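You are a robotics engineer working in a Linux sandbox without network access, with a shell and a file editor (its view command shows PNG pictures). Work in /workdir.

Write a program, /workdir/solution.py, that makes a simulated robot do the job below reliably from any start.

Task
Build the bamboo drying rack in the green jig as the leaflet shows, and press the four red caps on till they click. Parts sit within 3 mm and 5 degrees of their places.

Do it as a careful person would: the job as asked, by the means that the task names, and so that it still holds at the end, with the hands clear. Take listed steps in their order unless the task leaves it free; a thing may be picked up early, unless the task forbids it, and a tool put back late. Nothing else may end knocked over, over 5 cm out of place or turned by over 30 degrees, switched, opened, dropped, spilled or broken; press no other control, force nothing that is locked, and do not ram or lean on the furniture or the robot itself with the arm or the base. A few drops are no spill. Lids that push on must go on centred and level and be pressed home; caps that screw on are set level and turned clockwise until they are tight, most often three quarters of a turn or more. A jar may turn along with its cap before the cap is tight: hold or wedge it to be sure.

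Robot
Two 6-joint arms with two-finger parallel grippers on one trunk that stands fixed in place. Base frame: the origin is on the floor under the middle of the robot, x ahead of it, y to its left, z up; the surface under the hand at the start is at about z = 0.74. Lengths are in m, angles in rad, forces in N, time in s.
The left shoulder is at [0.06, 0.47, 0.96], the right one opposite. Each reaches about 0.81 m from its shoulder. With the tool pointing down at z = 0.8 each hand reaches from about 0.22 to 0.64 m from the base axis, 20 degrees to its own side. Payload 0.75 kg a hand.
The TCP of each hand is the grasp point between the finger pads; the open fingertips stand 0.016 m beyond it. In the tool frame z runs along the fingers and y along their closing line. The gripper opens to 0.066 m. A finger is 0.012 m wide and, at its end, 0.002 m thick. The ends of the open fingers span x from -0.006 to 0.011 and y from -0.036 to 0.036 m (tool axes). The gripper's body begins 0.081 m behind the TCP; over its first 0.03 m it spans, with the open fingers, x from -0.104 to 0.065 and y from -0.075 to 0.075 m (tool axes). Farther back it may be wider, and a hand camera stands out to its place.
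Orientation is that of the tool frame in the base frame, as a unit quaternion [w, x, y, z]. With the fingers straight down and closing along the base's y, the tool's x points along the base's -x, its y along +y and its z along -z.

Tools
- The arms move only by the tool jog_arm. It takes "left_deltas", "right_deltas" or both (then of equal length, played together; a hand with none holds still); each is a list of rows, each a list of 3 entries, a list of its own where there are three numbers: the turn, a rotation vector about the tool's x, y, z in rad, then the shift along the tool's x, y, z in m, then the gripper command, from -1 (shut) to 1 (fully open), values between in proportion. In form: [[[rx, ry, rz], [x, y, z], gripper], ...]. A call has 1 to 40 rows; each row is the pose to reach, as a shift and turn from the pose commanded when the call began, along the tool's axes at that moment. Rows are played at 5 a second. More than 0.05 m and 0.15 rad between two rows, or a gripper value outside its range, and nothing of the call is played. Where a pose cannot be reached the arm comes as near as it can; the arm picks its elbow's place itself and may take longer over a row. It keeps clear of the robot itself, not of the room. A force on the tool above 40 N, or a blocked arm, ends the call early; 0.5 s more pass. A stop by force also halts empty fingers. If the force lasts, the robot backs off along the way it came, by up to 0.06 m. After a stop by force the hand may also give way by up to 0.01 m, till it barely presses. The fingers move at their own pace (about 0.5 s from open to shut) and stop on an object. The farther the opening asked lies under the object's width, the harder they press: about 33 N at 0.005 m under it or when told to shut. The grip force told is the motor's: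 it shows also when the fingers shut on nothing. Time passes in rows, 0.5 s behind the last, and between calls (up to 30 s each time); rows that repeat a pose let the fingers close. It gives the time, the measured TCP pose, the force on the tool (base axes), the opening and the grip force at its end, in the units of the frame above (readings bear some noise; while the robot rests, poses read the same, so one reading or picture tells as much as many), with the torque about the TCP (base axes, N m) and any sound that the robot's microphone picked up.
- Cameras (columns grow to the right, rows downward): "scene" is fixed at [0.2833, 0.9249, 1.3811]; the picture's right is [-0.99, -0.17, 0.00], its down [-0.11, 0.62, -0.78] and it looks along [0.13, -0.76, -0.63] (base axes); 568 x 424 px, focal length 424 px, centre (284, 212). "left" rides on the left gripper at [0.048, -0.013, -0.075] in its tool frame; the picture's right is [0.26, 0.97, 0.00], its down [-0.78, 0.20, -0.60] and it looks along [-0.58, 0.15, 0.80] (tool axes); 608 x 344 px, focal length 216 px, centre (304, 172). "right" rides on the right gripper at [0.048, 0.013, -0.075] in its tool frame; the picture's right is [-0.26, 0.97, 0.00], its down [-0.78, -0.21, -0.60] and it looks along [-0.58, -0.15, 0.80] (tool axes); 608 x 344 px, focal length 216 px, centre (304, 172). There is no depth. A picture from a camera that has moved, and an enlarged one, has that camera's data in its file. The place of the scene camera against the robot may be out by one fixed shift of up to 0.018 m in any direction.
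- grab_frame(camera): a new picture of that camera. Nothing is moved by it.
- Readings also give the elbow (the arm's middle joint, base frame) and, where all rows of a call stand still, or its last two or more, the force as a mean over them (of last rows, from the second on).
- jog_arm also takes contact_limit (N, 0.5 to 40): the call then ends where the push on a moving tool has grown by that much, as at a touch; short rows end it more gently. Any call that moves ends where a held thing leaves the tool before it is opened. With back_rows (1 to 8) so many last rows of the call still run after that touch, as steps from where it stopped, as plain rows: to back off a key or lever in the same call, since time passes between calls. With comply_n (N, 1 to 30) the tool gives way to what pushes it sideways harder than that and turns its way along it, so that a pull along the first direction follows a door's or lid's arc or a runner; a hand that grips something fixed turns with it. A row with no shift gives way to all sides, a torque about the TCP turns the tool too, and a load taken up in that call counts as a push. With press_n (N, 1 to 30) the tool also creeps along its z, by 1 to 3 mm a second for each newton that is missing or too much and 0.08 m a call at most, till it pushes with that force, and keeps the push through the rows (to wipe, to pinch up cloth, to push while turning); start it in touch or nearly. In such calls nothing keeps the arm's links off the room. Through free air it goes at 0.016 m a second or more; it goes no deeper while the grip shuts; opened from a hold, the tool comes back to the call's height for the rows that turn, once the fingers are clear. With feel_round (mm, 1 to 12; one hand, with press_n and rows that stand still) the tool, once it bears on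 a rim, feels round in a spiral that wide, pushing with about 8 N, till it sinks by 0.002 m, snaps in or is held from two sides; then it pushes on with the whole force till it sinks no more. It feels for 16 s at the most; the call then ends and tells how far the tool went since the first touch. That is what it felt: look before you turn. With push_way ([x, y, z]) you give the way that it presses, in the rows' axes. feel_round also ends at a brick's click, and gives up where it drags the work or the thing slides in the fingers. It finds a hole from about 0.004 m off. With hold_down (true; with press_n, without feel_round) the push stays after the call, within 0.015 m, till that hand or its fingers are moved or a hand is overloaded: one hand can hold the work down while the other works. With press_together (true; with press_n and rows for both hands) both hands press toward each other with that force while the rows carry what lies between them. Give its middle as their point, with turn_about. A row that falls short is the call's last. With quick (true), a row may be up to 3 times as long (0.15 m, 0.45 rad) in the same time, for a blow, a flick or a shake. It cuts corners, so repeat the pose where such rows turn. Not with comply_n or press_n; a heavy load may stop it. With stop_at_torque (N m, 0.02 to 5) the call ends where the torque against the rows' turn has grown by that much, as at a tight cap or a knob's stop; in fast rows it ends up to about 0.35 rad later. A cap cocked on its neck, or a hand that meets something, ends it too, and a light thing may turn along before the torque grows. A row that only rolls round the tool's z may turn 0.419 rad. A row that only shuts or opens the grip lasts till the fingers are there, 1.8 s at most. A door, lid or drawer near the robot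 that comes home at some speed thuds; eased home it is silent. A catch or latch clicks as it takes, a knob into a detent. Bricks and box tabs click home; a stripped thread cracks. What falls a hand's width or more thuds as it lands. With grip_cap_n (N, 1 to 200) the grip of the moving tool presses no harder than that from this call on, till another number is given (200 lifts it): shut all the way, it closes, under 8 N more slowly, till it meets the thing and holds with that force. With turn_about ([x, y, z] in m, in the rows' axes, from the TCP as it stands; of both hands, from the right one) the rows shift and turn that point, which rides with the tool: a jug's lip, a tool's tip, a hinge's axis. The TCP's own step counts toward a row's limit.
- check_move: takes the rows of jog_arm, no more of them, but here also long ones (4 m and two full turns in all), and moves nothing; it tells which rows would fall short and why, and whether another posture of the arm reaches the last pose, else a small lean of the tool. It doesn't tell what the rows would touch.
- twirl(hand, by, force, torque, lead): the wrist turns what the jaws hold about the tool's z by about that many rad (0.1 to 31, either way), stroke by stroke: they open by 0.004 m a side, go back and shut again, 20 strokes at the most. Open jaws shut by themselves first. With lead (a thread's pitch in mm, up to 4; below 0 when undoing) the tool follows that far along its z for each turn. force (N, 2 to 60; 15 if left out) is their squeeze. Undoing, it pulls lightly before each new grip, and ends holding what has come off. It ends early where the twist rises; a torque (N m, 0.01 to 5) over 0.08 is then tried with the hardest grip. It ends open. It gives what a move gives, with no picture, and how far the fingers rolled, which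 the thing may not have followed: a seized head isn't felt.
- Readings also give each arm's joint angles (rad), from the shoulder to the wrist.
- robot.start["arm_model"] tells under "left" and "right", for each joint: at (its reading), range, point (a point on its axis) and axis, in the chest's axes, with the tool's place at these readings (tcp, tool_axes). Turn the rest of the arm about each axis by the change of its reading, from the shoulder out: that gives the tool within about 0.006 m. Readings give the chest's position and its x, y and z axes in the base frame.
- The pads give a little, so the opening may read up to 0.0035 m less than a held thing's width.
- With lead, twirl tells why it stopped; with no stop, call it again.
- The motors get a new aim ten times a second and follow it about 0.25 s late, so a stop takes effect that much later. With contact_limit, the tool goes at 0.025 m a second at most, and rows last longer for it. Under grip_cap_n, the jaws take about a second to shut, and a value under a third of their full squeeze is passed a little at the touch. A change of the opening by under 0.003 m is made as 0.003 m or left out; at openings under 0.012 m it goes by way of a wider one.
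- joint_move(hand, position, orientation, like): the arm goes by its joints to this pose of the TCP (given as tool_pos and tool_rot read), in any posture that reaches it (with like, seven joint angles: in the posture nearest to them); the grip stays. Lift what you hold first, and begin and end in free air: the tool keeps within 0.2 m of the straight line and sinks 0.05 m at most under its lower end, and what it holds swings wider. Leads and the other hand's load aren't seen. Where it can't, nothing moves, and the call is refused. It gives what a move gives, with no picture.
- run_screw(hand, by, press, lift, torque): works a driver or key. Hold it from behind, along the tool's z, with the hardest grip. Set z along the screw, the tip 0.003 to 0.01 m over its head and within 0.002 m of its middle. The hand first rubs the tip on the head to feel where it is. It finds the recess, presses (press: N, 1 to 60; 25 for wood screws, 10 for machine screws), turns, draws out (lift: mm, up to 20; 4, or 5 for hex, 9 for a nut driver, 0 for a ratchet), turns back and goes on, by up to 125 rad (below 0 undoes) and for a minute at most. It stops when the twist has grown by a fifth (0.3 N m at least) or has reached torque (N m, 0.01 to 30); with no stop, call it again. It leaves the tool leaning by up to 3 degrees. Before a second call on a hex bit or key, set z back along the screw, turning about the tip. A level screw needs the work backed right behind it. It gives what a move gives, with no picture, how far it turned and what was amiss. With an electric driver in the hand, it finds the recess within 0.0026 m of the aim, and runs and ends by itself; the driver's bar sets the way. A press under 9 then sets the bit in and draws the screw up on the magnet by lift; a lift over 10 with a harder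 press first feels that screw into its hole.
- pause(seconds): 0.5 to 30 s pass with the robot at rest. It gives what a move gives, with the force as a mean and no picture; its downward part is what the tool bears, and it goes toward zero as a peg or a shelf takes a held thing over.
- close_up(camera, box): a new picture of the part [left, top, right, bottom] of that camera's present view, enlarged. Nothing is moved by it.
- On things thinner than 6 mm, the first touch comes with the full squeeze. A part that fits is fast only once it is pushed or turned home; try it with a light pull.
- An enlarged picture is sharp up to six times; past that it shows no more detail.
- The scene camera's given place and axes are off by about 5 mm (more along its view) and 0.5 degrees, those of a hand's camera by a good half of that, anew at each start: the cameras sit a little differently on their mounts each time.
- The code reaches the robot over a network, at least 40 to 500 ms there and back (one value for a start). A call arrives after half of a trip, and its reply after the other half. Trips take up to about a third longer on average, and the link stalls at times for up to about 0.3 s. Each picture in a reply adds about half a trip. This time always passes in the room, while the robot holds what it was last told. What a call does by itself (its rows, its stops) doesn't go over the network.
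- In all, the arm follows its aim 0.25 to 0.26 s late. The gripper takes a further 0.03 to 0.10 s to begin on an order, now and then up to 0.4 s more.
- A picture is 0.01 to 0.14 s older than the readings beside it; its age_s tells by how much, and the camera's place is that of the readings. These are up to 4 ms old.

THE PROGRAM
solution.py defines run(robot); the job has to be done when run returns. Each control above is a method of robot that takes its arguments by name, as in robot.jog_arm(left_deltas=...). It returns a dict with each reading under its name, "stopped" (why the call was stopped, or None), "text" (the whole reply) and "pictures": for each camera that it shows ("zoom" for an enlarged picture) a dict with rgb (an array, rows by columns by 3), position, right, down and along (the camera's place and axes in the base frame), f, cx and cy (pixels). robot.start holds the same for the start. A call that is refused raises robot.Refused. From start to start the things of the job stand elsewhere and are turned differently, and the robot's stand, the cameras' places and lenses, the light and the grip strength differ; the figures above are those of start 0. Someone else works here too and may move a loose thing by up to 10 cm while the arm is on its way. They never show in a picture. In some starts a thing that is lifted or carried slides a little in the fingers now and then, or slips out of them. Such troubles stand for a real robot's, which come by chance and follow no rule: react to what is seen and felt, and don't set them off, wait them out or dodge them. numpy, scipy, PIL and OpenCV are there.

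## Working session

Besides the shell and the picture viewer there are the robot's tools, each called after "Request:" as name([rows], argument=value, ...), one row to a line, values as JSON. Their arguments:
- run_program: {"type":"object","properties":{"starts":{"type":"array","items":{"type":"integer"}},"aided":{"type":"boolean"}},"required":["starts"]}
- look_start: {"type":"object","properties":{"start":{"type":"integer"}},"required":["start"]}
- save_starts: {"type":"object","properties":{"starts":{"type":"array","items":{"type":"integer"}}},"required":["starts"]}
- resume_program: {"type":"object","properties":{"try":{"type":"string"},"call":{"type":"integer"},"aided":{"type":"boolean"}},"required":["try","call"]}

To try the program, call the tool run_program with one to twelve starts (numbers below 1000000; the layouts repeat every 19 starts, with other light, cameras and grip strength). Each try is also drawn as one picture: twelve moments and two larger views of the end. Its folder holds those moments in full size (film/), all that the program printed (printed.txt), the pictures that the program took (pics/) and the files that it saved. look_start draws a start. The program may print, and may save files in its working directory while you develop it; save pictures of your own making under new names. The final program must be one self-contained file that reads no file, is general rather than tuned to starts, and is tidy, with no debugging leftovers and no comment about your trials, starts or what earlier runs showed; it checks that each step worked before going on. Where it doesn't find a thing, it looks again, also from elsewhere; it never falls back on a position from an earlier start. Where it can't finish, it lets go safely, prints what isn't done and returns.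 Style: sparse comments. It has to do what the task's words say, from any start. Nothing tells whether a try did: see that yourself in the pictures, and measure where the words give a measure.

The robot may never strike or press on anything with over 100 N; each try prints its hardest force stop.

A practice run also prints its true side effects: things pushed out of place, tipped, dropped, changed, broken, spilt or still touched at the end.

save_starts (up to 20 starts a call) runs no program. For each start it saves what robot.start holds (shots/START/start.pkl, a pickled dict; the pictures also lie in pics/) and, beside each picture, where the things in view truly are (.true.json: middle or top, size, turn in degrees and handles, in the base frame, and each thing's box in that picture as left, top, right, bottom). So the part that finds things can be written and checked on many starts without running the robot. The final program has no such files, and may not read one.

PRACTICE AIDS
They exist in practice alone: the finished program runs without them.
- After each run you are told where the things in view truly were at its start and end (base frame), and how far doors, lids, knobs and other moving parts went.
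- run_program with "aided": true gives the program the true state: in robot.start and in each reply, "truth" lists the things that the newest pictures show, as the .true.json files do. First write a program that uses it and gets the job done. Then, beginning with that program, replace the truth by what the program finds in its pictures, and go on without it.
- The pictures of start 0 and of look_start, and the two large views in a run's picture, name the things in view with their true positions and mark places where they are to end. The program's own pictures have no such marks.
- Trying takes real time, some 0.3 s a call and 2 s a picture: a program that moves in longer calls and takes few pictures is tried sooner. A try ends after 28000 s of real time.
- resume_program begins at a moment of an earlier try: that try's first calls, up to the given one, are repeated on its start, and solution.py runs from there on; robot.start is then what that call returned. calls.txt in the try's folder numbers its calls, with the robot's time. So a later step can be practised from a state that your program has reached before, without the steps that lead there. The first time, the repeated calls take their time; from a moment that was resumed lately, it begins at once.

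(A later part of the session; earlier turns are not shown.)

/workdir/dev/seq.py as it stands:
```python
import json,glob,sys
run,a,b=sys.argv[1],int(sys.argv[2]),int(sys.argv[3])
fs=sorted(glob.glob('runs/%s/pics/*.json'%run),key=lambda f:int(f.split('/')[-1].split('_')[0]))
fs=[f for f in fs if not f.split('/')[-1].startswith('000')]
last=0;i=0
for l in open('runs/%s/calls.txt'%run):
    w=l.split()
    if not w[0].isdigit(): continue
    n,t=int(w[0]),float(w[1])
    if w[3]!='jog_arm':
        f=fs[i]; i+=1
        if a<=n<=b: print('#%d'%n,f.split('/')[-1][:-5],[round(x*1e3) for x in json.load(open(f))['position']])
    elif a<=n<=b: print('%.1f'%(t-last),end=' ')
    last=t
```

Request:
run_program(starts=[7012,7013,7014,7015,7016,7017,7018,7019,7020,7021,7022,7023])

```text
start 7012: the program ran to its end; ended at 1699 s after 1245 calls; force stops 0; side effects: none; picture: runs/076_start7012/film.png
truly, at the start (base frame, m): dowelled foot middle [0.644, 0.194, 0.767], turned -27.0 degrees; notched rail middle [0.428, 0.322, 0.748], turned -1.0 degrees; green cover strip middle [0.435, 0.437, 0.756], turned 0.0 degrees; dowelled foot middle [0.591, -0.06, 0.767], turned -33.0 degrees; notched rail middle [0.499, 0.378, 0.748], turned 3.0 degrees; green cover strip middle [0.538, 0.509, 0.755], turned -8.0 degrees; bamboo slat middle [0.392, -0.093, 0.756], turned 4.0 degrees; bamboo slat middle [0.405, -0.143, 0.756], turned 1.0 degrees; bamboo slat middle [0.366, -0.195, 0.756], turned -2.0 degrees; bamboo slat middle [0.401, -0.25, 0.756], turned 7.0 degrees; bamboo slat middle [0.404, -0.308, 0.756], turned -1.0 degrees; dowel cap middle [0.527, -0.182, 0.749], turned 7.0 degrees; dowel cap middle [0.583, -0.253, 0.749], turned -42.0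 degrees; dowel cap middle [0.549, -0.296, 0.749], turned -141.0 degrees; dowel cap middle [0.643, -0.18, 0.749], turned -42.0 degrees; red cracker pack middle [0.36, -0.425, 0.75], turned -2.0 degrees
truly, at the end (base frame, m): dowelled foot middle [0.41, 0.237, 0.779], turned -90.0 degrees; notched rail middle [0.335, 0.114, 0.778], turned -90.0 degrees; green cover strip middle [0.484, 0.114, 0.79], turned -90.0 degrees; dowelled foot middle [0.409, -0.008, 0.779], turned -90.0 degrees; notched rail middle [0.485, 0.114, 0.778], turned -90.0 degrees; green cover strip middle [0.334, 0.114, 0.79], turned -90.0 degrees; bamboo slat middle [0.41, 0.198, 0.782], turned 0.0 degrees; bamboo slat middle [0.41, 0.156, 0.782], turned 0.0 degrees; bamboo slat middle [0.41, 0.114, 0.782], turned 0.0 degrees; bamboo slat middle [0.41, 0.072, 0.782], turned 0.0 degrees; bamboo slat middle [0.41, 0.03, 0.782], turned 0.0 degrees; dowel cap middle [0.485, 0.237, 0.803], turned 56.0 degrees; dowel cap middle [0.334, -0.008, 0.803], turned -11.0 degrees; dowel cap middle [0.484, -0.008, 0.803], turned -110.0 degrees; dowel cap middle [0.335, 0.236, 0.803], turned 52.0 degrees; red cracker pack middle [0.36, -0.425, 0.75], turned -2.0 degrees
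truly, parts that move: noodle cracker box inner wall turns from 90 (shut) to 0 (open) degrees: -0 at the start, -0 to -0 on the way, -0 at the end
The rack is built.

start 7013: the program ran to its end; ended at 1309 s after 992 calls; force stops 0; side effects: none; picture: runs/076_start7013/film.png
truly, at the start (base frame, m): dowelled foot middle [0.599, 0.233, 0.767], turned 171.0 degrees; notched rail middle [0.468, 0.417, 0.748], turned -5.0 degrees; green cover strip middle [0.435, 0.537, 0.756], turned 0.0 degrees; dowelled foot middle [0.682, -0.181, 0.767], turned 3.0 degrees; notched rail middle [0.409, 0.479, 0.748], turned -4.0 degrees; green cover strip middle [0.436, 0.579, 0.756], turned -1.0 degrees; bamboo slat middle [0.422, 0.023, 0.756], turned -4.0 degrees; bamboo slat middle [0.416, -0.039, 0.756], turned 1.0 degrees; bamboo slat middle [0.385, -0.092, 0.756], turned 2.0 degrees; bamboo slat middle [0.424, -0.154, 0.756], turned 6.0 degrees; bamboo slat middle [0.424, -0.212, 0.756], turned -4.0 degrees; dowel cap middle [0.62, 0.076, 0.749], turned -52.0 degrees; dowel cap middle [0.452, -0.287, 0.749], turned 157.0 degrees; dowel cap middle [0.559, -0.191, 0.749], turned -11.0 degrees; dowel cap middle [0.574, 0.101, 0.749], turned 41.0 degrees; red cracker pack middle [0.36, -0.325, 0.75], turned -2.0 degrees
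truly, at the end (base frame, m): dowelled foot middle [0.409, 0.092, 0.779], turned -90.0 degrees; notched rail middle [0.484, 0.214, 0.778], turned -90.0 degrees; green cover strip middle [0.484, 0.214, 0.79], turned -90.0 degrees; dowelled foot middle [0.409, 0.336, 0.779], turned 90.0 degrees; notched rail middle [0.335, 0.214, 0.778], turned -90.0 degrees; green cover strip middle [0.334, 0.214, 0.79], turned -90.0 degrees; bamboo slat middle [0.409, 0.298, 0.782], turned 0.0 degrees; bamboo slat middle [0.409, 0.256, 0.782], turned 0.0 degrees; bamboo slat middle [0.408, 0.214, 0.782], turned 0.0 degrees; bamboo slat middle [0.409, 0.172, 0.782], turned 0.0 degrees; bamboo slat middle [0.409, 0.13, 0.782], turned 0.0 degrees; dowel cap middle [0.334, 0.336, 0.803], turned 19.0 degrees; dowel cap middle [0.334, 0.092, 0.803], turned 140.0 degrees; dowel cap middle [0.484, 0.092, 0.803], turned -30.0 degrees; dowel cap middle [0.484, 0.336, 0.803], turned 61.0 degrees; red cracker pack middle [0.36, -0.325, 0.75], turned -2.0 degrees
The rack is built.

start 7014: the program ran to its end; ended at 1723 s after 1186 calls; force stops 0; side effects: none; picture: runs/076_start7014/film.png
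truly, at the start (base frame, m): dowelled foot middle [0.596, 0.17, 0.767], turned 180.0 degrees; notched rail middle [0.474, 0.316, 0.748], turned -7.0 degrees; green cover strip middle [0.436, 0.432, 0.756], turned 4.0 degrees; dowelled foot middle [0.61, -0.051, 0.767], turned 34.0 degrees; notched rail middle [0.405, 0.377, 0.748], turned 1.0 degrees; green cover strip middle [0.404, 0.532, 0.744], turned 0.0 degrees; bamboo slat middle [0.397, -0.097, 0.756], turned 2.0 degrees; bamboo slat middle [0.405, -0.146, 0.756], turned 0.0 degrees; bamboo slat middle [0.429, -0.201, 0.756], turned -5.0 degrees; bamboo slat middle [0.392, -0.266, 0.756], turned -1.0 degrees; bamboo slat middle [0.405, -0.308, 0.756], turned 0.0 degrees; dowel cap middle [0.533, -0.328, 0.749], turned -180.0 degrees; dowel cap middle [0.327, -0.367, 0.749], turned -70.0 degrees; dowel cap middle [0.571, -0.195, 0.749], turned 135.0 degrees; dowel cap middle [0.427, -0.351, 0.749], turned 98.0 degrees; red cracker pack middle [0.36, -0.425, 0.75], turned -2.0 degrees
truly, at the end (base frame, m): dowelled foot middle [0.409, -0.008, 0.779], turned -90.0 degrees; notched rail middle [0.485, 0.115, 0.778], turned -90.0 degrees; green cover strip middle [0.484, 0.115, 0.79], turned -90.0 degrees; dowelled foot middle [0.409, 0.238, 0.779], turned 90.0 degrees; notched rail middle [0.335, 0.115, 0.778], turned -90.0 degrees; green cover strip middle [0.334, 0.115, 0.79], turned -90.0 degrees; bamboo slat middle [0.409, 0.199, 0.782], turned 0.0 degrees; bamboo slat middle [0.41, 0.157, 0.782], turned 0.0 degrees; bamboo slat middle [0.41, 0.115, 0.782], turned 0.0 degrees; bamboo slat middle [0.408, 0.073, 0.782], turned -180.0 degrees; bamboo slat middle [0.41, 0.031, 0.782], turned 0.0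 degrees; dowel cap middle [0.484, -0.008, 0.803], turned -123.0 degrees; dowel cap middle [0.334, -0.008, 0.803], turned -83.0 degrees; dowel cap middle [0.484, 0.238, 0.803], turned 177.0 degrees; dowel cap middle [0.334, 0.238, 0.804], turned 162.0 degrees; red cracker pack middle [0.36, -0.425, 0.75], turned -2.0 degrees
The rack is built.

start 7015: the program ran to its end; ended at 1591 s after 981 calls; force stops 0; side effects: none; picture: runs/076_start7015/film.png
truly, at the start (base frame, m): dowelled foot middle [0.622, 0.372, 0.767], turned -3.0 degrees; notched rail middle [0.477, 0.518, 0.748], turned 7.0 degrees; green cover strip middle [0.469, 0.644, 0.756], turned 0.0 degrees; dowelled foot middle [0.602, 0.133, 0.767], turned 6.0 degrees; notched rail middle [0.447, 0.585, 0.748], turned -1.0 degrees; green cover strip middle [0.435, 0.693, 0.756], turned 0.0 degrees; bamboo slat middle [0.397, 0.1, 0.756], turned -1.0 degrees; bamboo slat middle [0.38, 0.057, 0.756], turned 0.0 degrees; bamboo slat middle [0.421, 0.005, 0.756], turned -5.0 degrees; bamboo slat middle [0.387, -0.063, 0.756], turned -2.0 degrees; bamboo slat middle [0.397, -0.124, 0.756], turned 2.0 degrees; dowel cap middle [0.533, 0.082, 0.749], turned -139.0 degrees; dowel cap middle [0.583, -0.139, 0.749], turned -25.0 degrees; dowel cap middle [0.561, 0.295, 0.749], turned -66.0 degrees; dowel cap middle [0.602, -0.017, 0.749], turned 176.0 degrees; red cracker pack middle [0.36, -0.225, 0.75], turned -2.0 degrees
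truly, at the end (base frame, m): dowelled foot middle [0.411, 0.193, 0.779], turned 90.0 degrees; notched rail middle [0.485, 0.315, 0.778], turned -89.0 degrees; green cover strip middle [0.485, 0.314, 0.79], turned -90.0 degrees; dowelled foot middle [0.409, 0.436, 0.779], turned -90.0 degrees; notched rail middle [0.335, 0.315, 0.778], turned -90.0 degrees; green cover strip middle [0.335, 0.315, 0.79], turned -90.0 degrees; bamboo slat middle [0.409, 0.398, 0.782], turned 0.0 degrees; bamboo slat middle [0.409, 0.357, 0.782], turned 0.0 degrees; bamboo slat middle [0.41, 0.315, 0.782], turned 0.0 degrees; bamboo slat middle [0.41, 0.273, 0.782], turned 0.0 degrees; bamboo slat middle [0.411, 0.231, 0.782], turned 0.0 degrees; dowel cap middle [0.334, 0.436, 0.803], turned -68.0 degrees; dowel cap middle [0.336, 0.194, 0.803], turned 37.0 degrees; dowel cap middle [0.484, 0.436, 0.803], turned -28.0 degrees; dowel cap middle [0.486, 0.193, 0.803], turned -107.0 degrees; red cracker pack middle [0.36, -0.225, 0.75], turned -2.0 degrees
truly, parts that move: noodle cracker box right front ear turns from 90 (shut) to 0 (open) degrees: -0 at the start, -0 to -0 on the way, -0 at the end
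The rack is built.

start 7016: the program ran to its end; ended at 1518 s after 1116 calls; force stops 0; side effects: none; picture: runs/076_start7016/film.png
truly, at the start (base frame, m): dowelled foot middle [0.589, 0.156, 0.767], turned -17.0 degrees; notched rail middle [0.444, 0.327, 0.748], turned 0.0 degrees; green cover strip middle [0.43, 0.439, 0.756], turned 2.0 degrees; dowelled foot middle [0.578, -0.11, 0.767], turned -10.0 degrees; notched rail middle [0.447, 0.371, 0.748], turned 0.0 degrees; green cover strip middle [0.402, 0.495, 0.756], turned 4.0 degrees; bamboo slat middle [0.423, -0.1, 0.756], turned 1.0 degrees; bamboo slat middle [0.403, -0.153, 0.756], turned 1.0 degrees; bamboo slat middle [0.404, -0.212, 0.756], turned 0.0 degrees; bamboo slat middle [0.414, -0.269, 0.756], turned 0.0 degrees; bamboo slat middle [0.435, -0.338, 0.753], turned 15.0 degrees; dowel cap middle [0.645, -0.111, 0.749], turned 174.0 degrees; dowel cap middle [0.392, -0.05, 0.749], turned 160.0 degrees; dowel cap middle [0.659, 0.112, 0.749], turned 101.0 degrees; dowel cap middle [0.62, -0.29, 0.749], turned -46.0 degrees
truly, at the end (base frame, m): dowelled foot middle [0.41, 0.236, 0.779], turned 90.0 degrees; notched rail middle [0.334, 0.114, 0.778], turned -90.0 degrees; green cover strip middle [0.335, 0.114, 0.79], turned -90.0 degrees; dowelled foot middle [0.409, -0.008, 0.779], turned -90.0 degrees; notched rail middle [0.485, 0.114, 0.778], turned -90.0 degrees; green cover strip middle [0.484, 0.114, 0.79], turned 90.0 degrees; bamboo slat middle [0.409, 0.198, 0.782], turned 0.0 degrees; bamboo slat middle [0.409, 0.156, 0.782], turned 0.0 degrees; bamboo slat middle [0.41, 0.114, 0.782], turned 0.0 degrees; bamboo slat middle [0.408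, 0.072, 0.782], turned -180.0 degrees; bamboo slat middle [0.408, 0.03, 0.782], turned 180.0 degrees; dowel cap middle [0.334, -0.008, 0.803], turned 165.0 degrees; dowel cap middle [0.485, 0.237, 0.803], turned -143.0 degrees; dowel cap middle [0.335, 0.236, 0.803], turned 154.0 degrees; dowel cap middle [0.484, -0.008, 0.803], turned -13.0 degrees
Trouble: the left arm stopped.
The rack is built.

start 7017: the program ran to its end; ended at 1499 s after 1040 calls; force stops 0; side effects: none; picture: runs/076_start7017/film.png
truly, at the start (base frame, m): dowelled foot middle [0.51, 0.135, 0.767], turned 10.0 degrees; notched rail middle [0.394, 0.365, 0.748], turned 0.0 degrees; green cover strip middle [0.415, 0.469, 0.756], turned 1.0 degrees; dowelled foot middle [0.601, 0.265, 0.767], turned 165.0 degrees; notched rail middle [0.383, 0.417, 0.748], turned 1.0 degrees; green cover strip middle [0.419, 0.538, 0.756], turned 11.0 degrees; bamboo slat middle [0.399, -0.028, 0.754], turned -3.0 degrees; bamboo slat middle [0.36, -0.077, 0.756], turned -2.0 degrees; bamboo slat middle [0.469, -0.154, 0.752], turned 3.0 degrees; bamboo slat middle [0.359, -0.216, 0.756], turned -1.0 degrees; bamboo slat middle [0.438, -0.287, 0.752], turned -4.0 degrees; dowel cap middle [0.619, -0.077, 0.749], turned 89.0 degrees; dowel cap middle [0.492, -0.225, 0.749], turned -139.0 degrees; dowel cap middle [0.61, 0.075, 0.749], turned -43.0 degrees; dowel cap middle [0.627, -0.026, 0.749], turned 143.0 degrees; red cracker pack middle [0.31, -0.375, 0.75], turned -2.0 degrees
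truly, at the end (base frame, m): dowelled foot middle [0.36, 0.042, 0.779], turned 90.0 degrees; notched rail middle [0.285, 0.165, 0.778], turned -90.0 degrees; green cover strip middle [0.285, 0.165, 0.79], turned -90.0 degrees; dowelled foot middle [0.36, 0.287, 0.779], turned -90.0 degrees; notched rail middle [0.434, 0.165, 0.778], turned -90.0 degrees; green cover strip middle [0.435, 0.165, 0.79], turned -90.0 degrees; bamboo slat middle [0.36, 0.249, 0.782], turned 0.0 degrees; bamboo slat middle [0.359, 0.207, 0.782], turned 0.0 degrees; bamboo slat middle [0.36, 0.165, 0.782], turned 0.0 degrees; bamboo slat middle [0.36, 0.123, 0.782], turned 0.0 degrees; bamboo slat middle [0.36, 0.081, 0.782], turned 0.0 degrees; dowel cap middle [0.285, 0.042, 0.803], turned 97.0 degrees; dowel cap middle [0.435, 0.042, 0.803], turned -73.0 degrees; dowel cap middle [0.435, 0.287, 0.803], turned 18.0 degrees; dowel cap middle [0.285, 0.287, 0.803], turned -110.0 degrees; red cracker pack middle [0.31, -0.375, 0.75], turned -2.0 degrees
Trouble: a cap has been moved.
The rack is built.

start 7018: the program ran to its end; ended at 1762 s after 1220 calls; force stops 0; side effects: none; picture: runs/076_start7018/film.png
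truly, at the start (base frame, m): dowelled foot middle [0.614, 0.13, 0.767], turned 167.0 degrees; notched rail middle [0.442, 0.322, 0.748], turned -1.0 degrees; green cover strip middle [0.435, 0.437, 0.756], turned 0.0 degrees; dowelled foot middle [0.713, -0.276, 0.767], turned -4.0 degrees; notched rail middle [0.42, 0.385, 0.748], turned 5.0 degrees; green cover strip middle [0.466, 0.535, 0.744], turned 0.0 degrees; bamboo slat middle [0.392, -0.091, 0.756], turned 6.0 degrees; bamboo slat middle [0.405, -0.148, 0.756], turned -1.0 degrees; bamboo slat middle [0.405, -0.2, 0.756], turned 0.0 degrees; bamboo slat middle [0.364, -0.247, 0.754], turned 1.0 degrees; bamboo slat middle [0.447, -0.301, 0.754], turned 0.0 degrees; dowel cap middle [0.639, -0.24, 0.749], turned -11.0 degrees; dowel cap middle [0.534, -0.162, 0.749], turned -163.0 degrees; dowel cap middle [0.539, -0.37, 0.749], turned 46.0 degrees; dowel cap middle [0.672, -0.096, 0.749], turned 159.0 degrees; red cracker pack middle [0.36, -0.425, 0.75], turned -2.0 degrees
truly, at the end (base frame, m): dowelled foot middle [0.409, -0.008, 0.779], turned -90.0 degrees; notched rail middle [0.334, 0.115, 0.778], turned -90.0 degrees; green cover strip middle [0.484, 0.114, 0.79], turned -90.0 degrees; dowelled foot middle [0.409, 0.237, 0.779], turned 90.0 degrees; notched rail middle [0.484, 0.114, 0.778], turned -90.0 degrees; green cover strip middle [0.334, 0.114, 0.79], turned -90.0 degrees; bamboo slat middle [0.41, 0.198, 0.782], turned 0.0 degrees; bamboo slat middle [0.409, 0.156, 0.782], turned 0.0 degrees; bamboo slat middle [0.41, 0.114, 0.782], turned 0.0 degrees; bamboo slat middle [0.408, 0.073, 0.782], turned 0.0 degrees; bamboo slat middle [0.41, 0.031, 0.782], turned 180.0 degrees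; dowel cap middle [0.334, -0.008, 0.803], turned 35.0 degrees; dowel cap middle [0.334, 0.237, 0.803], turned -115.0 degrees; dowel cap middle [0.484, -0.008, 0.803], turned 124.0 degrees; dowel cap middle [0.484, 0.236, 0.803], turned -77.0 degrees; red cracker pack middle [0.36, -0.425, 0.75], turned -2.0 degrees
truly, parts that move: noodle cracker box inner wall turns from 90 (shut) to 0 (open) degrees: -0 at the start, -0 to -0 on the way, -0 at the end
The rack is built.

start 7019: the program ran to its end; ended at 1430 s after 948 calls; force stops 0; side effects: none; picture: runs/076_start7019/film.png
truly, at the start (base frame, m): dowelled foot middle [0.629, 0.348, 0.767], turned 4.0 degrees; notched rail middle [0.469, 0.52, 0.748], turned 6.0 degrees; green cover strip middle [0.433, 0.648, 0.756], turned 1.0 degrees; dowelled foot middle [0.578, 0.003, 0.767], turned 28.0 degrees; notched rail middle [0.46, 0.574, 0.748], turned 0.0 degrees; green cover strip middle [0.469, 0.726, 0.75], turned 0.0 degrees; bamboo slat middle [0.405, 0.108, 0.756], turned 0.0 degrees; bamboo slat middle [0.405, 0.054, 0.756], turned 0.0 degrees; bamboo slat middle [0.405, 0.0, 0.756], turned 0.0 degrees; bamboo slat middle [0.391, -0.055, 0.756], turned 7.0 degrees; bamboo slat middle [0.405, -0.108, 0.756], turned 0.0 degrees; dowel cap middle [0.404, 0.146, 0.749], turned 91.0 degrees; dowel cap middle [0.634, 0.17, 0.749], turned -1.0 degrees; dowel cap middle [0.323, -0.163, 0.749], turned 75.0 degrees; dowel cap middle [0.548, -0.171, 0.749], turned 88.0 degrees; red cracker pack middle [0.36, -0.225, 0.75], turned -2.0 degrees
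truly, at the end (base frame, m): dowelled foot middle [0.41, 0.193, 0.779], turned 90.0 degrees; notched rail middle [0.485, 0.315, 0.778], turned -90.0 degrees; green cover strip middle [0.486, 0.315, 0.79], turned -90.0 degrees; dowelled foot middle [0.411, 0.437, 0.779], turned 90.0 degrees; notched rail middle [0.336, 0.315, 0.778], turned -90.0 degrees; green cover strip middle [0.336, 0.315, 0.79], turned -90.0 degrees; bamboo slat middle [0.411, 0.399, 0.782], turned 0.0 degrees; bamboo slat middle [0.41, 0.357, 0.782], turned 0.0 degrees; bamboo slat middle [0.41, 0.315, 0.782], turned 0.0 degrees; bamboo slat middle [0.41, 0.273, 0.782], turned 180.0 degrees; bamboo slat middle [0.41, 0.231, 0.782], turned 0.0 degrees; dowel cap middle [0.486, 0.437, 0.803], turned -173.0 degrees; dowel cap middle [0.336, 0.437, 0.803], turned 70.0 degrees; dowel cap middle [0.485, 0.193, 0.803], turned 63.0 degrees; dowel cap middle [0.335, 0.193, 0.803], turned 66.0 degrees; red cracker pack middle [0.36, -0.225, 0.75], turned -2.0 degrees
truly, parts that move: noodle cracker box right front ear turns from 90 (shut) to 0 (open) degrees: -0 at the start, -0 to -0 on the way, -0 at the end; noodle cracker box right side turns from 90 (shut) to 0 (open) degrees: 0 at the start, 0 to 0 on the way, 0 at the end; noodle cracker box front wall turns from 90 (shut) to 0 (open) degrees: -0 at the start, -0 to -0 on the way, -0 at the end; noodle cracker box wall top turns from 90 (shut) to 0 (open) degrees: -0 at the start, -0 to -0 on the way, -0 at the end
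The rack is built.

start 7020: the program ran to its end; ended at 1798 s after 1147 calls; force stops 0; side effects: none; picture: runs/076_start7020/film.png
truly, at the start (base frame, m): dowelled foot middle [0.618, 0.14, 0.767], turned 21.0 degrees; notched rail middle [0.494, 0.33, 0.748], turned -1.0 degrees; green cover strip middle [0.435, 0.437, 0.756], turned 0.0 degrees; dowelled foot middle [0.618, -0.099, 0.767], turned 18.0 degrees; notched rail middle [0.454, 0.39, 0.748], turned 3.0 degrees; green cover strip middle [0.436, 0.485, 0.756], turned 4.0 degrees; bamboo slat middle [0.385, -0.09, 0.756], turned -1.0 degrees; bamboo slat middle [0.408, -0.146, 0.756], turned 0.0 degrees; bamboo slat middle [0.408, -0.201, 0.756], turned 1.0 degrees; bamboo slat middle [0.403, -0.254, 0.756], turned 4.0 degrees; bamboo slat middle [0.463, -0.307, 0.756], turned 4.0 degrees; dowel cap middle [0.666, -0.322, 0.749], turned -45.0 degrees; dowel cap middle [0.543, 0.113, 0.749], turned 81.0 degrees; dowel cap middle [0.544, -0.225, 0.749], turned 40.0 degrees; dowel cap middle [0.626, -0.261, 0.749], turned 19.0 degrees; red cracker pack middle [0.36, -0.425, 0.75], turned -2.0 degrees
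truly, at the end (base frame, m): dowelled foot middle [0.409, -0.008, 0.779], turned 90.0 degrees; notched rail middle [0.335, 0.114, 0.778], turned -90.0 degrees; green cover strip middle [0.334, 0.114, 0.79], turned -90.0 degrees; dowelled foot middle [0.409, 0.236, 0.779], turned 90.0 degrees; notched rail middle [0.485, 0.114, 0.778], turned -90.0 degrees; green cover strip middle [0.485, 0.114, 0.79], turned -90.0 degrees; bamboo slat middle [0.409, 0.197, 0.782], turned 0.0 degrees; bamboo slat middle [0.409, 0.156, 0.782], turned 0.0 degrees; bamboo slat middle [0.41, 0.114, 0.782], turned 0.0 degrees; bamboo slat middle [0.41, 0.072, 0.782], turned 180.0 degrees; bamboo slat middle [0.409, 0.03, 0.782], turned 180.0 degrees; dowel cap middle [0.334, -0.008, 0.803], turned -1.0 degrees; dowel cap middle [0.484, 0.236, 0.803], turned 47.0 degrees; dowel cap middle [0.334, 0.236, 0.803], turned 107.0 degrees; dowel cap middle [0.484, -0.008, 0.803], turned 60.0 degrees; red cracker pack middle [0.36, -0.425, 0.75], turned -2.0 degrees
The rack is built.

start 7021: the program ran to its end; ended at 1660 s after 1175 calls; force stops 0; side effects: none; picture: runs/076_start7021/film.png
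truly, at the start (base frame, m): dowelled foot middle [0.449, 0.424, 0.767], turned 99.0 degrees; notched rail middle [0.412, 0.361, 0.748], turned 1.0 degrees; green cover strip middle [0.466, 0.493, 0.756], turned 4.0 degrees; dowelled foot middle [0.564, -0.044, 0.767], turned -8.0 degrees; notched rail middle [0.638, 0.348, 0.748], turned 89.0 degrees; green cover strip middle [0.412, 0.581, 0.751], turned 8.0 degrees; bamboo slat middle [0.422, -0.057, 0.756], turned 0.0 degrees; bamboo slat middle [0.405, -0.096, 0.756], turned 0.0 degrees; bamboo slat middle [0.388, -0.153, 0.756], turned 2.0 degrees; bamboo slat middle [0.41, -0.205, 0.756], turned -5.0 degrees; bamboo slat middle [0.417, -0.298, 0.751], turned -7.0 degrees; dowel cap middle [0.382, -0.015, 0.749], turned 179.0 degrees; dowel cap middle [0.57, -0.191, 0.749], turned -26.0 degrees; dowel cap middle [0.619, -0.12, 0.749], turned -156.0 degrees; dowel cap middle [0.627, -0.227, 0.749], turned -23.0 degrees; red cracker pack middle [0.36, -0.375, 0.75], turned -2.0 degrees
truly, at the end (base frame, m): dowelled foot middle [0.41, 0.042, 0.779], turned 90.0 degrees; notched rail middle [0.484, 0.164, 0.778], turned -90.0 degrees; green cover strip middle [0.484, 0.164, 0.79], turned -90.0 degrees; dowelled foot middle [0.409, 0.286, 0.779], turned 90.0 degrees; notched rail middle [0.334, 0.164, 0.778], turned 90.0 degrees; green cover strip middle [0.334, 0.163, 0.79], turned -90.0 degrees; bamboo slat middle [0.408, 0.248, 0.782], turned 0.0 degrees; bamboo slat middle [0.41, 0.206, 0.782], turned 0.0 degrees; bamboo slat middle [0.41, 0.164, 0.782], turned 0.0 degrees; bamboo slat middle [0.41, 0.122, 0.782], turned 0.0 degrees; bamboo slat middle [0.41, 0.081, 0.782], turned 0.0 degrees;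 dowel cap middle [0.484, 0.287, 0.803], turned -151.0 degrees; dowel cap middle [0.485, 0.042, 0.803], turned -14.0 degrees; dowel cap middle [0.334, 0.286, 0.803], turned -80.0 degrees; dowel cap middle [0.335, 0.042, 0.803], turned 29.0 degrees; red cracker pack middle [0.36, -0.375, 0.75], turned -2.0 degrees
The rack is built.

start 7022: the program ran to its end; ended at 1550 s after 1106 calls; force stops 0; side effects: none; picture: runs/076_start7022/film.png
truly, at the start (base frame, m): dowelled foot middle [0.633, 0.24, 0.767], turned -175.0 degrees; notched rail middle [0.41, 0.32, 0.748], turned -3.0 degrees; green cover strip middle [0.435, 0.437, 0.756], turned 0.0 degrees; dowelled foot middle [0.563, 0.126, 0.767], turned 180.0 degrees; notched rail middle [0.41, 0.38, 0.748], turned -4.0 degrees; green cover strip middle [0.436, 0.491, 0.756], turned 4.0 degrees; bamboo slat middle [0.405, -0.092, 0.756], turned 0.0 degrees; bamboo slat middle [0.387, -0.148, 0.756], turned 6.0 degrees; bamboo slat middle [0.405, -0.2, 0.756], turned 0.0 degrees; bamboo slat middle [0.402, -0.265, 0.756], turned 0.0 degrees; bamboo slat middle [0.38, -0.311, 0.756], turned 2.0 degrees; dowel cap middle [0.628, -0.124, 0.749], turned -136.0 degrees; dowel cap middle [0.47, -0.05, 0.749], turned -128.0 degrees; dowel cap middle [0.584, -0.199, 0.749], turned -103.0 degrees; dowel cap middle [0.597, -0.263, 0.749], turned 68.0 degrees
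truly, at the end (base frame, m): dowelled foot middle [0.409, 0.237, 0.779], turned 90.0 degrees; notched rail middle [0.335, 0.115, 0.778], turned -90.0 degrees; green cover strip middle [0.334, 0.115, 0.79], turned -90.0 degrees; dowelled foot middle [0.411, -0.007, 0.779], turned -90.0 degrees; notched rail middle [0.485, 0.114, 0.778], turned -90.0 degrees; green cover strip middle [0.485, 0.114, 0.79], turned -90.0 degrees; bamboo slat middle [0.409, 0.199, 0.782], turned 0.0 degrees; bamboo slat middle [0.409, 0.157, 0.782], turned 0.0 degrees; bamboo slat middle [0.411, 0.115, 0.782], turned 0.0 degrees; bamboo slat middle [0.411, 0.072, 0.782], turned 180.0 degrees; bamboo slat middle [0.41, 0.03, 0.782], turned 0.0 degrees; dowel cap middle [0.334, 0.237, 0.803], turned -56.0 degrees; dowel cap middle [0.484, 0.237, 0.803], turned -134.0 degrees; dowel cap middle [0.486, -0.007, 0.803], turned -88.0 degrees; dowel cap middle [0.336, -0.006, 0.803], turned 96.0 degrees
truly, parts that move: noodle cracker box inner wall turns from 90 (shut) to 0 (open) degrees: -0 at the start, -0 to -0 on the way, -0 at the end
The rack is built.

start 7023: the program ran to its end; ended at 1635 s after 1170 calls; force stops 0; side effects: none; picture: runs/076_start7023/film.png
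truly, at the start (base frame, m): dowelled foot middle [0.567, 0.186, 0.767], turned -3.0 degrees; notched rail middle [0.417, 0.329, 0.748], turned 0.0 degrees; green cover strip middle [0.467, 0.434, 0.756], turned 4.0 degrees; dowelled foot middle [0.637, 0.26, 0.767], turned -174.0 degrees; notched rail middle [0.415, 0.371, 0.748], turned 0.0 degrees; green cover strip middle [0.435, 0.493, 0.756], turned 0.0 degrees; bamboo slat middle [0.418, -0.073, 0.756], turned 1.0 degrees; bamboo slat middle [0.463, -0.132, 0.756], turned -3.0 degrees; bamboo slat middle [0.398, -0.191, 0.756], turned -8.0 degrees; bamboo slat middle [0.408, -0.251, 0.756], turned -2.0 degrees; bamboo slat middle [0.424, -0.297, 0.756], turned -2.0 degrees; dowel cap middle [0.599, -0.032, 0.749], turned 80.0 degrees; dowel cap middle [0.593, -0.14, 0.749], turned -95.0 degrees; dowel cap middle [0.556, -0.301, 0.749], turned 124.0 degrees; dowel cap middle [0.564, -0.344, 0.749], turned 44.0 degrees; red cracker pack middle [0.36, -0.425, 0.75], turned -2.0 degrees
truly, at the end (base frame, m): dowelled foot middle [0.41, -0.007, 0.779], turned 90.0 degrees; notched rail middle [0.335, 0.115, 0.778], turned -90.0 degrees; green cover strip middle [0.334, 0.115, 0.79], turned -90.0 degrees; dowelled foot middle [0.409, 0.237, 0.779], turned -90.0 degrees; notched rail middle [0.484, 0.115, 0.778], turned -90.0 degrees; green cover strip middle [0.484, 0.115, 0.79], turned -90.0 degrees; bamboo slat middle [0.41, 0.199, 0.782], turned 0.0 degrees; bamboo slat middle [0.409, 0.157, 0.782], turned 0.0 degrees; bamboo slat middle [0.411, 0.115, 0.782], turned 0.0 degrees; bamboo slat middle [0.409, 0.073, 0.782], turned 180.0 degrees; bamboo slat middle [0.411, 0.031, 0.782], turned 0.0 degrees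; dowel cap middle [0.484, 0.237, 0.803], turned 177.0 degrees; dowel cap middle [0.334, 0.238, 0.803], turned -55.0 degrees; dowel cap middle [0.335, -0.007, 0.803], turned -149.0 degrees; dowel cap middle [0.485, -0.007, 0.803], turned 111.0 degrees; red cracker pack middle [0.36, -0.425, 0.75], turned -2.0 degrees
truly, parts that move: noodle cracker box inner wall turns from 90 (shut) to 0 (open) degrees: -0 at the start, -0 to -0 on the way, -0 at the end
Trouble: the left arm stopped.
The rack is built.
```

```bash
cd /workdir; sed -n 2085,2429p solution.py
```

```text
        self.lower(arm, goal, 0.003)
        self.sink(arm, shift(z=-0.002) @ goal)
        arm.take_up()
        arm.set_fingers(arm.gap + 0.008)
        arm.move(arm.tool @ shift(z=-0.025), pace=0.005)
        self.let_go(arm, arm.opening)
        part.T = lying(way.end, part.shape, quarters(part.T) - way.turns)

    def sight(self, arm, part):
        """One picture tells how the part lies in the hand and by how much its seat lies off."""
        view = arm.picture()
        held = self.in_hand(arm, part, view)
        off = self.anchor(view, part, held=[(part.shape, view.tool() @ held)])
        return held, off

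    def tipped(self, end, held, signs):
        """The tool's pose at each stage of sliding a foot in by the corner that has these signs."""
        corner, (x, y, _) = signs * [SHAPES["foot"].length / 2, HALF_WIDTH, 0], signs * DEG
        return [end @ pose(rz(x * signs[1] * yaw) @ ry(x * pitch) @ rx(-y * roll), corner + signs * at * MM)
                @ shift(*-corner) @ inv(held) for at, (roll, pitch, yaw), _ in SLIDE]

    def slide_in(self, arm, part, end, held):
        """Sets one corner of a foot into the pocket, slides it up to the walls and lays it flat."""
        corners = [np.array([1 if inv(held)[0, 3] > 0 else -1, side, 1]) for side in (-1, 1)]
        starts = np.array([self.tipped(end, held, signs)[0] for signs in corners])
        best = np.argmin(arm.effort(starts) + self.doubt(starts))
        self.failed.insert(0, starts[best])
        arm.move(shift(z=0.006 + RUN_UP) @ starts[best], pace=0.015)
        held, off = self.sight(arm, part)
        path = self.tipped(off @ end, held, corners[best])
        self.lower(arm, path[0])
        self.origin = None
        for T, (_, _, push) in zip(path[1:], SLIDE[1:]):
            arm.glide(arm.motor_pose(T, end[:3, :3] @ (corners[best] * push))[0], (0.25, 0.5, 0.75, 1, 1))
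        return inv(off) @ arm.tool @ held

    def press(self, arm, goal):
        """Pushes straight down, harder and harder, till the cap clicks.

        Each push begins and ends in one call, since nothing is heard between calls; it ends low, or the cap
        would lift the rack."""
        for push in (9, 13, 17, 22, 27, 32):
            if clicked(arm) or arm.tool[2, 3] < goal[2, 3] - 3 * MM:
                break
            T = shift(z=min(arm.tool[2, 3] - goal[2, 3], 2 * MM)) @ goal
            rest, pushed = (arm.motor_pose(T, [0, 0, -force])[0] for force in (2, push))
            arm.play([rest @ twist(untwist(inv(rest) @ pushed) * t) for t in PUSH])

    def insert(self, arm, part, end, held):
        """Lowers the part into its seat; where it stays on the rim, lifts it and tries again."""
        kind, entry, origin = part.kind, ENTRY[part.kind], self.origin
        arm.heard = ""
        for aside in (np.zeros(2), next(self.search), next(self.search)):
            above = shift(z=entry + RUN_UP) @ end @ inv(held)
            arm.move(shift(z=0.02) @ above, above, pace=0.01)
            held, off = self.sight(arm, part)
            seat = off @ end
            aside = aside - 0.4 * MM * unit(arm.tool[:2, 3] - arm.shoulder[:2])
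            self.lower(arm, shift(*aside) @ seat @ inv(held), entry + 0.5 * MM, MM)
            self.origin = None
            entered, held = self.stir(arm, part, shift(z=entry) @ seat, held)
            goal = shift(z=2 * MM * (kind == "cover")) @ seat @ inv(held)
            if entered:
                arm.take_up((0, 0, -1))
                left = self.lower(arm, goal, 1 * MM)
                if left > (4 if kind == "cap" else 2) * MM:
                    left = self.sink(arm, goal)
                entered = left < STUCK[kind]
                if kind == "cap":
                    arm.take_up()
                    held = self.in_hand(arm, part, arm.picture())
                    T = inv(seat) @ arm.tool @ held
                    entered = entered and T[2, 2] > COCKED and norm(T[:2, 3]) < 5 * MM
            if entered or clicked(arm):
                if kind == "cap":
                    self.press(arm, goal)
                return inv(off) @ arm.tool @ held
            self.draw_out(arm, shift(z=entry + 2 * MM) @ arm.tool if kind == "cap" else shift(z=entry + 6 * MM) @ goal)
            self.origin = origin
        raise Trouble(f"a {kind} did not go in")

    def centre(self, arm, part, end):
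        """Slides a slat along its notches to the middle."""
        held, along = inv(arm.tool) @ part.T, end[:3, 0]
        goal = shift(*(end - part.T)[:3, 3] @ along * along) @ arm.tool
        for left in range(4, -1, -1):
            if (arm.tool - goal)[2, 3] > 2.5 * MM:
                arm.take_up((0, 0, -1))
                self.lower(arm, goal, MM)
            arm.take_up()
            miss = (end - arm.tool @ held)[:3, 3] @ along
            if not left or abs(miss) < 0.7 * MM:
                break
            self.slide(arm, shift(*miss * along) @ arm.tool)
        return arm.tool @ held

    def fit_in(self, part, way, seat):
        arm = way.arm
        self.bring(arm, shift(z=ENTRY[part.kind] + 0.05) @ way.end @ inv(self.held))
        held = self.in_hand(arm, part, arm.picture())
        part.T = (self.slide_in if part.kind == "foot" else self.insert)(arm, part, way.end, held)
        if part.kind == "slat":
            part.T = self.centre(arm, part, way.end)
        else:
            arm.take_up((0, 0, -1 if part.kind == "cap" else 0))
        self.let_go(arm, min(way.opening, 0.04))
        if part.kind == "cap" and clicked(arm):
            part.seat = seat

    def press_home(self, arm, part, target):
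        """Presses with the shut fingertips on a cap that stands on its dowel; tells whether it is home."""
        tools = target @ shift(z=0.013) @ grips("cap")[0]
        goal = tools[(grips("cap")[1] + arm.effort(tools)).argmin()]
        self.take_over(arm)
        arm.opening, arm.heard = 0, ""
        self.travel(arm, shift(z=0.03) @ goal, self.clear_height)
        self.lower(arm, goal)
        self.press(arm, goal)
        self.rise(arm)
        if not clicked(arm):
            self.measure(part, self.views_of(arm, part))
        return clicked(arm) or norm((part.T - target)[:3, 3]) < 4 * MM

    def sits(self, part, seat, lengthwise):
        T = inv(self.jig @ seat) @ part.T
        x, y, z = np.abs(T[:3, 3])
        half = part.shape.length / 2
        highest = T[2, 3] + half * abs(T[2, 0]) + HALF_WIDTH * abs(T[2, 1])
        return x < lengthwise and max(y + half * abs(T[1, 0]), z, highest) < 3.5 * MM

    def refine(self, part, guess, views):
        """Fits a part that is known to lie flat in its seat."""
        spread = np.array([(3 if part.kind == "slat" else 0.7) * MM, 0.7 * MM, 0.2 * MM, 0.002, 0.001, 0.004])
        others = nearby(self.things(part), guess)
        part.T = Fit(part.shape, guess, views, spread, others, (2, 1), part.T, 0.2 * MM).T

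    def judge(self, part, seat, views, play):
        """Measures a part that lies at the seat; it counts as placed if it sits there, a slat within that play."""
        left_at, part.seat = part.T, None
        part.T = target = min(variants(part.kind, self.target(part.kind, seat)), key=lambda T: norm(T - left_at))
        self.measure(part, views, left_at, slack=0.35 * MM)
        if self.sits(part, seat, max(play, 3.5 * MM)):
            self.refine(part, target, views)
            if part.kind != "slat" or abs((inv(target) @ part.T)[0, 3]) < play:
                part.seat = seat

    def follow_guides(self, views):
        """Feet and rails have some play, so they are measured again."""
        for part in self.placed("foot") + self.placed("rail"):
            self.refine(part, part.T, views)

    def verify(self, arm, part, seat):
        views = self.views_of(arm, part)
        for view in views:
            self.anchor(view, part)
        self.judge(part, seat, views, self.play)
        if part.placed and part.kind in ("rail", "slat", "cover"):
            self.follow_guides(views)

    def review(self):
        """Looks the rack over; a slat or a top part that has left its seat counts as loose again."""
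        placed = [part for kind in SHAPES for part in self.placed(kind)]
        if not placed:
            return
        arm, views = self.nearest_arm(self.jig[:3, 3]), []
        for side in (-1, 1):
            half = [(x, side * y, 0.03) for x in np.linspace(-0.1, 0.1, 6) for y in np.linspace(0, 0.135, 4)]
            views += self.look_twice(arm, apply(self.jig, half), -side * self.jig[:3, 1], 0.22)
        for view in views:
            self.anchor(view, *placed)
        self.follow_guides(views)
        kind = placed[-1].kind if self.open_seats() else "slat"
        centre_later = kind == "slat" and any(other == "slat" for other, _ in self.open_seats())
        for part in self.placed(kind) if kind != "cap" else ():
            with suppress(Trouble):
                self.judge(part, part.seat, views, 8 * MM if centre_later else self.play)

    def choose(self, kind, target):
        """The part to take next, and the way if it can go straight to the target."""
        def rank(way, part):
            return way.cost if way else 100 + self.tries(part) + norm(part.middle - target[:3, 3])

        for wide in (None, False, True):
            if wide is not None:
                self.survey(wide, [(kind, target)])
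            if self.loose(kind):
                parts = [part for part in self.loose(kind) if overlap(target, part.T, kind)] or self.loose(kind)
                return min(((self.direct(part, target), part) for part in parts), key=lambda pair: rank(*pair))
        raise Missing(f"no {kind} was found")

    def step(self, kind, seat):
        """Brings one part a step nearer to the seat."""
        target = self.target(kind, seat)
        way, part = self.choose(kind, target)
        arm = way.arm if way else self.nearest_arm(part.middle)
        if kind != "cap" and norm(part.T[:3, 3] - target[:3, 3]) < 0.005:
            self.verify(arm, part, seat)
        else:
            self.measure(part, self.views_of(arm, part, heading(part.T @ way.grip) + np.pi if way else None))
        if kind == "cap" and norm(part.T[:2, 3] - target[:2, 3]) < 0.008 and self.press_home(arm, part, target):
            part.T, part.seat = target, seat
        if part.placed:
            return
        way = self.direct(part, target, self.grip_costs(part))
        if way and kind == "slat" and self.sits(part, seat, 0.012):
            self.grasp(part, way)
            part.T = self.centre(way.arm, part, way.end)
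            self.let_go(way.arm, min(way.opening, 0.04))
        elif kind == "slat" and self.placed("cover"):
            raise Missing("a slat is out of place under the covers")
        elif way:
            self.dead_ends.clear()
            self.pick(part, way)
            self.fit_in(part, way, seat)
        else:
            self.pass_on(part, target)
        if way and kind != "cap":
            self.verify(way.arm, part, seat)

    def draw(self, part, way):
        self.grasp(part, way)
        if part.kind == "cap":
            way.arm.move(way.end @ way.grip, pace=0.005)
        part.T = pose(rz(heading(way.end)), np.r_[way.end[:2, 3], part.T[2, 3]])
        self.let_go(way.arm, way.opening)

    def shove(self, part, way):
        """Sets the shut fingertips down behind the part and steers them along the table."""
        arm, start, goal = way.arm, part.T @ way.grip, way.end @ way.grip
        self.take_over(arm)
        self.failed.append(start)
        arm.opening = 0
        self.travel(arm, shift(z=0.04) @ start, self.clear_height)
        if self.lower(arm, start) > 0.004:
            raise Trouble(f"the fingers did not get behind a {part.kind}")
        forward = unit((goal - start)[:3, 3])
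        arm.take_up(forward)
        for _ in range(int(norm(goal - start) / 0.006) + 6):
            miss, turn = (goal - arm.tool)[:3, 3], rotvec(goal[:3, :3] @ arm.tool[:3, :3].T)
            if miss @ forward < 2 * MM or (arm.command - arm.tool)[:3, 3] @ forward > 0.018:
                break
            arm.nudge(0.006 * forward + 0.5 * (miss - miss @ forward * forward), 0.5 * turn)
        part.T = shift(*(arm.tool - goal)[:2, 3]) @ way.end
        arm.take_up()
        self.rise(arm)

    def pass_on(self, part, target):
        way = self.tries(part) % 2 == 0 and (self.way_out(part) or self.way_in(part))
        if way or abs(roll_of(part.T)) < 12 * DEG:
            self.dead_ends.append(part.T)
        if way:
            return self.draw(part, way)
        way = self.detour(part, target, self.grip_costs(part))
        if way:
            self.pick(part, way)
            return (self.topple if quarters(part.T) else self.lay_down)(part, way)
        way = self.way_clear(part)
        if way is None:
            raise Trouble(f"a {part.kind} is out of reach")
        self.shove(part, way)

    def fetch_ahead(self):
        """Brings near those caps that the rack would put out of reach."""
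        for part in self.loose("cap") * 3:
            if self.carry(part, part.T, variants("cap", part.T), later=True):
                continue
            try:
                self.measure(part, self.views_of(self.nearest_arm(part.middle), part))
                self.pass_on(part, self.jig @ SEATS[-1][1])
            except Trouble as trouble:
                print(f"Trouble: {trouble}.")
                self.free_hands()

    def free_hands(self):
        """Puts back what is still held, unless it has entered its seat; opens both hands and raises them."""
        for arm in self.arms.values():
            for attempt in range(4):
                try:
                    if arm.opening == 0 and arm.gap > 0.003 and self.origin is not None and attempt < 2:
                        self.bring(arm, shift(z=0.04) @ self.origin)
                        self.lower(arm, self.origin)
                    if arm.opening == 0:
                        arm.set_fingers(0.04)
                    if arm.tool[2, 3] < self.clear_height - 0.02:
                        arm.nudge([0, 0, self.clear_height - arm.command[2, 3]], rows=8)
                    break
                except Trouble as trouble:
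                    print(f"Trouble: {trouble}.")

    def open_seats(self, count=None):
        return [(kind, seat) for kind, seat in SEATS[:count] if not any(part.seat is seat for part in self.parts)]

    def fill(self, count):
        """Fills the first so many seats in their order."""
        tries, lost = Counter(), False
        while self.open_seats(count):
            kind, seat = self.open_seats(count)[0]
            tries[id(seat)] += 1
            if tries[id(seat)] > 12:
                raise Missing(f"a {kind} could not be seated")
            try:
                if lost:
                    self.free_hands()
                    self.review()
                    self.survey(expected=[(kind, self.jig @ seat)])
                lost = False
                self.step(*self.open_seats(count)[0])
            except Trouble as trouble:
                print(f"Trouble: {trouble}.")
                lost = True

    def persist(self, action):
        for _ in range(3):
            try:
                return action()
            except Trouble as trouble:
                print(f"Trouble: {trouble}.")
                self.free_hands()
        return action()

    def build(self):
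        for action in (self.find_jig, self.calibrate, self.survey, self.fetch_ahead):
            self.persist(action)
        for count in (sum(kind in ("foot", "rail", "slat") for kind, _ in SEATS), len(SEATS)):
            for self.play in np.array([1.3, 1.6, 1.9, 2.2]) * MM:
                self.fill(count)
                self.persist(self.review)
                if not self.open_seats(count):
                    break
        self.fill(len(SEATS))


def run(robot):
    builder = Builder(robot)
    try:
        builder.build()
    except (Trouble, Missing, ValueError) as trouble:
        print(f"Stopped: {trouble}.")
        builder.free_hands()
    for retreat in (builder.park, builder.go_home):
        for arm in builder.arms.values():
            with suppress(Trouble):
                retreat(arm)
    left = [kind for kind, _ in builder.open_seats()]
    print(f"Not in place: {', '.join(left)}." if left else "The rack is built.")
```

```bash
cd /workdir; echo; python dev/seq.py 076_start7014 900 1186 | cut -c1-220 | tail -70
```

```text
0.9 0.8 0.9 0.9 0.9 0.9 0.9 0.9 #908 968_left [335, -13, 815]
1.6 1.3 2.1 3.3 #913 973_left [419, 261, 926]
#914 974_zoom [419, 261, 926]
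2.0 #916 976_left [421, 260, 905]
#917 977_zoom [421, 260, 905]
1.3 0.9 0.9 0.8 0.9 0.9 1.0 2.5 #926 986_left [418, 262, 876]
#927 987_zoom [418, 262, 876]
1.4 0.9 0.9 0.9 0.9 1.3 #934 994_left [419, 260, 870]
#935 995_zoom [419, 260, 870]
3.4 3.3 3.3 1.2 1.5 1.3 1.7 3.7 2.9 #945 1006_zoom [455, -435, 930]
2.8 #947 1008_zoom [405, -281, 940]
2.8 #949 1010_zoom [237, -66, 1057]
1.7 #951 1012_zoom [332, -81, 1052]
4.4 #953 1014_right [386, -334, 877]
1.0 0.9 0.8 0.9 0.9 0.9 0.8 0.9 0.9 0.9 #964 1025_right [382, -336, 834]
1.6 1.3 2.1 3.5 #969 1030_right [339, -94, 906]
#970 1031_zoom [339, -94, 906]
1.5 0.9 0.9 0.9 0.8 0.9 0.9 0.9 0.8 0.9 1.3 1.5 1.2 2.1 4.7 5.9 #987 1049_zoom [278, -41, 920]
2.3 #989 1051_zoom [411, 35, 918]
2.8 #991 1053_left [337, -16, 862]
0.9 1.0 1.0 0.9 0.9 0.8 0.9 0.9 0.9 0.8 #1002 1064_left [336, -16, 815]
1.7 1.3 2.0 3.2 #1007 1069_left [278, 273, 932]
#1008 1070_zoom [278, 273, 932]
2.0 #1010 1072_left [277, 274, 904]
#1011 1073_zoom [277, 274, 904]
1.4 0.9 0.8 1.1 0.9 0.9 0.8 1.1 2.5 2.5 #1022 1084_left [274, 276, 874]
#1023 1085_zoom [274, 276, 874]
1.4 0.9 0.8 0.9 0.9 1.3 #1030 1092_left [275, 277, 869]
#1031 1093_zoom [275, 277, 869]
3.4 3.3 3.3 3.3 3.3 3.3 1.3 1.5 1.2 1.5 1.9 #1043 1105_zoom [291, 192, 967]
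1.8 #1045 1107_zoom [380, 278, 967]
2.5 0.9 0.9 0.8 0.9 0.9 0.9 0.9 0.9 0.8 3.3 1.3 1.5 3.3 3.9 #1061 1124_zoom [547, -390, 944]
3.9 #1063 1126_zoom [502, -253, 935]
2.2 #1065 1128_right [463, -300, 853]
1.2 0.8 0.9 0.9 0.9 0.9 0.8 0.9 0.9 0.9 #1076 1139_right [462, -302, 809]
1.6 1.3 2.1 3.1 #1081 1144_right [418, -54, 921]
#1082 1145_zoom [418, -54, 921]
2.0 #1084 1147_right [421, -51, 895]
#1085 1148_zoom [421, -51, 895]
1.3 0.9 0.9 0.8 0.9 0.9 1.1 2.5 2.4 2.5 2.5 #1097 1160_right [422, -54, 866]
#1098 1161_zoom [422, -54, 866]
1.5 0.9 1.3 #1102 1165_right [422, -54, 862]
#1103 1166_zoom [422, -54, 862]
3.3 1.3 1.9 1.3 1.2 4.0 #1110 1174_zoom [360, -449, 930]
2.4 #1112 1176_zoom [287, -304, 940]
2.6 #1114 1178_right [301, -408, 873]
1.0 1.0 0.9 0.9 0.8 0.9 0.9 0.9 0.8 0.9 0.9 #1126 1190_right [296, -410, 830]
1.5 1.3 2.3 3.8 #1131 1195_right [297, -48, 944]
#1132 1196_zoom [297, -48, 944]
2.0 #1134 1198_right [299, -45, 914]
#1135 1199_zoom [299, -45, 914]
1.2 0.9 0.9 0.9 0.8 0.9 0.9 1.1 2.5 2.5 #1146 1210_right [300, -48, 889]
#1147 1211_zoom [300, -48, 888]
1.4 0.9 0.9 0.8 0.9 0.9 1.3 #1155 1219_right [299, -48, 881]
#1156 1220_zoom [299, -48, 881]
3.4 3.3 1.2 2.5 1.3 1.5 5.3 4.7 #1165 1229_zoom [396, -5, 961]
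7.8 #1167 1231_zoom [426, 146, 1022]
2.0 #1169 1233_zoom [428, 280, 1026]
7.8 #1171 1236_zoom [385, 79, 1025]
5.1 #1173 1238_zoom [419, 99, 960]
1.8 #1175 1240_zoom [392, 4, 942]
2.4 #1177 1242_zoom [399, -7, 950]
7.8 #1179 1244_zoom [427, 146, 1021]
2.0 #1181 1246_zoom [427, 280, 1026]
7.8 #1183 1248_zoom [384, 78, 1024]
7.0 3.9 2.9 
```

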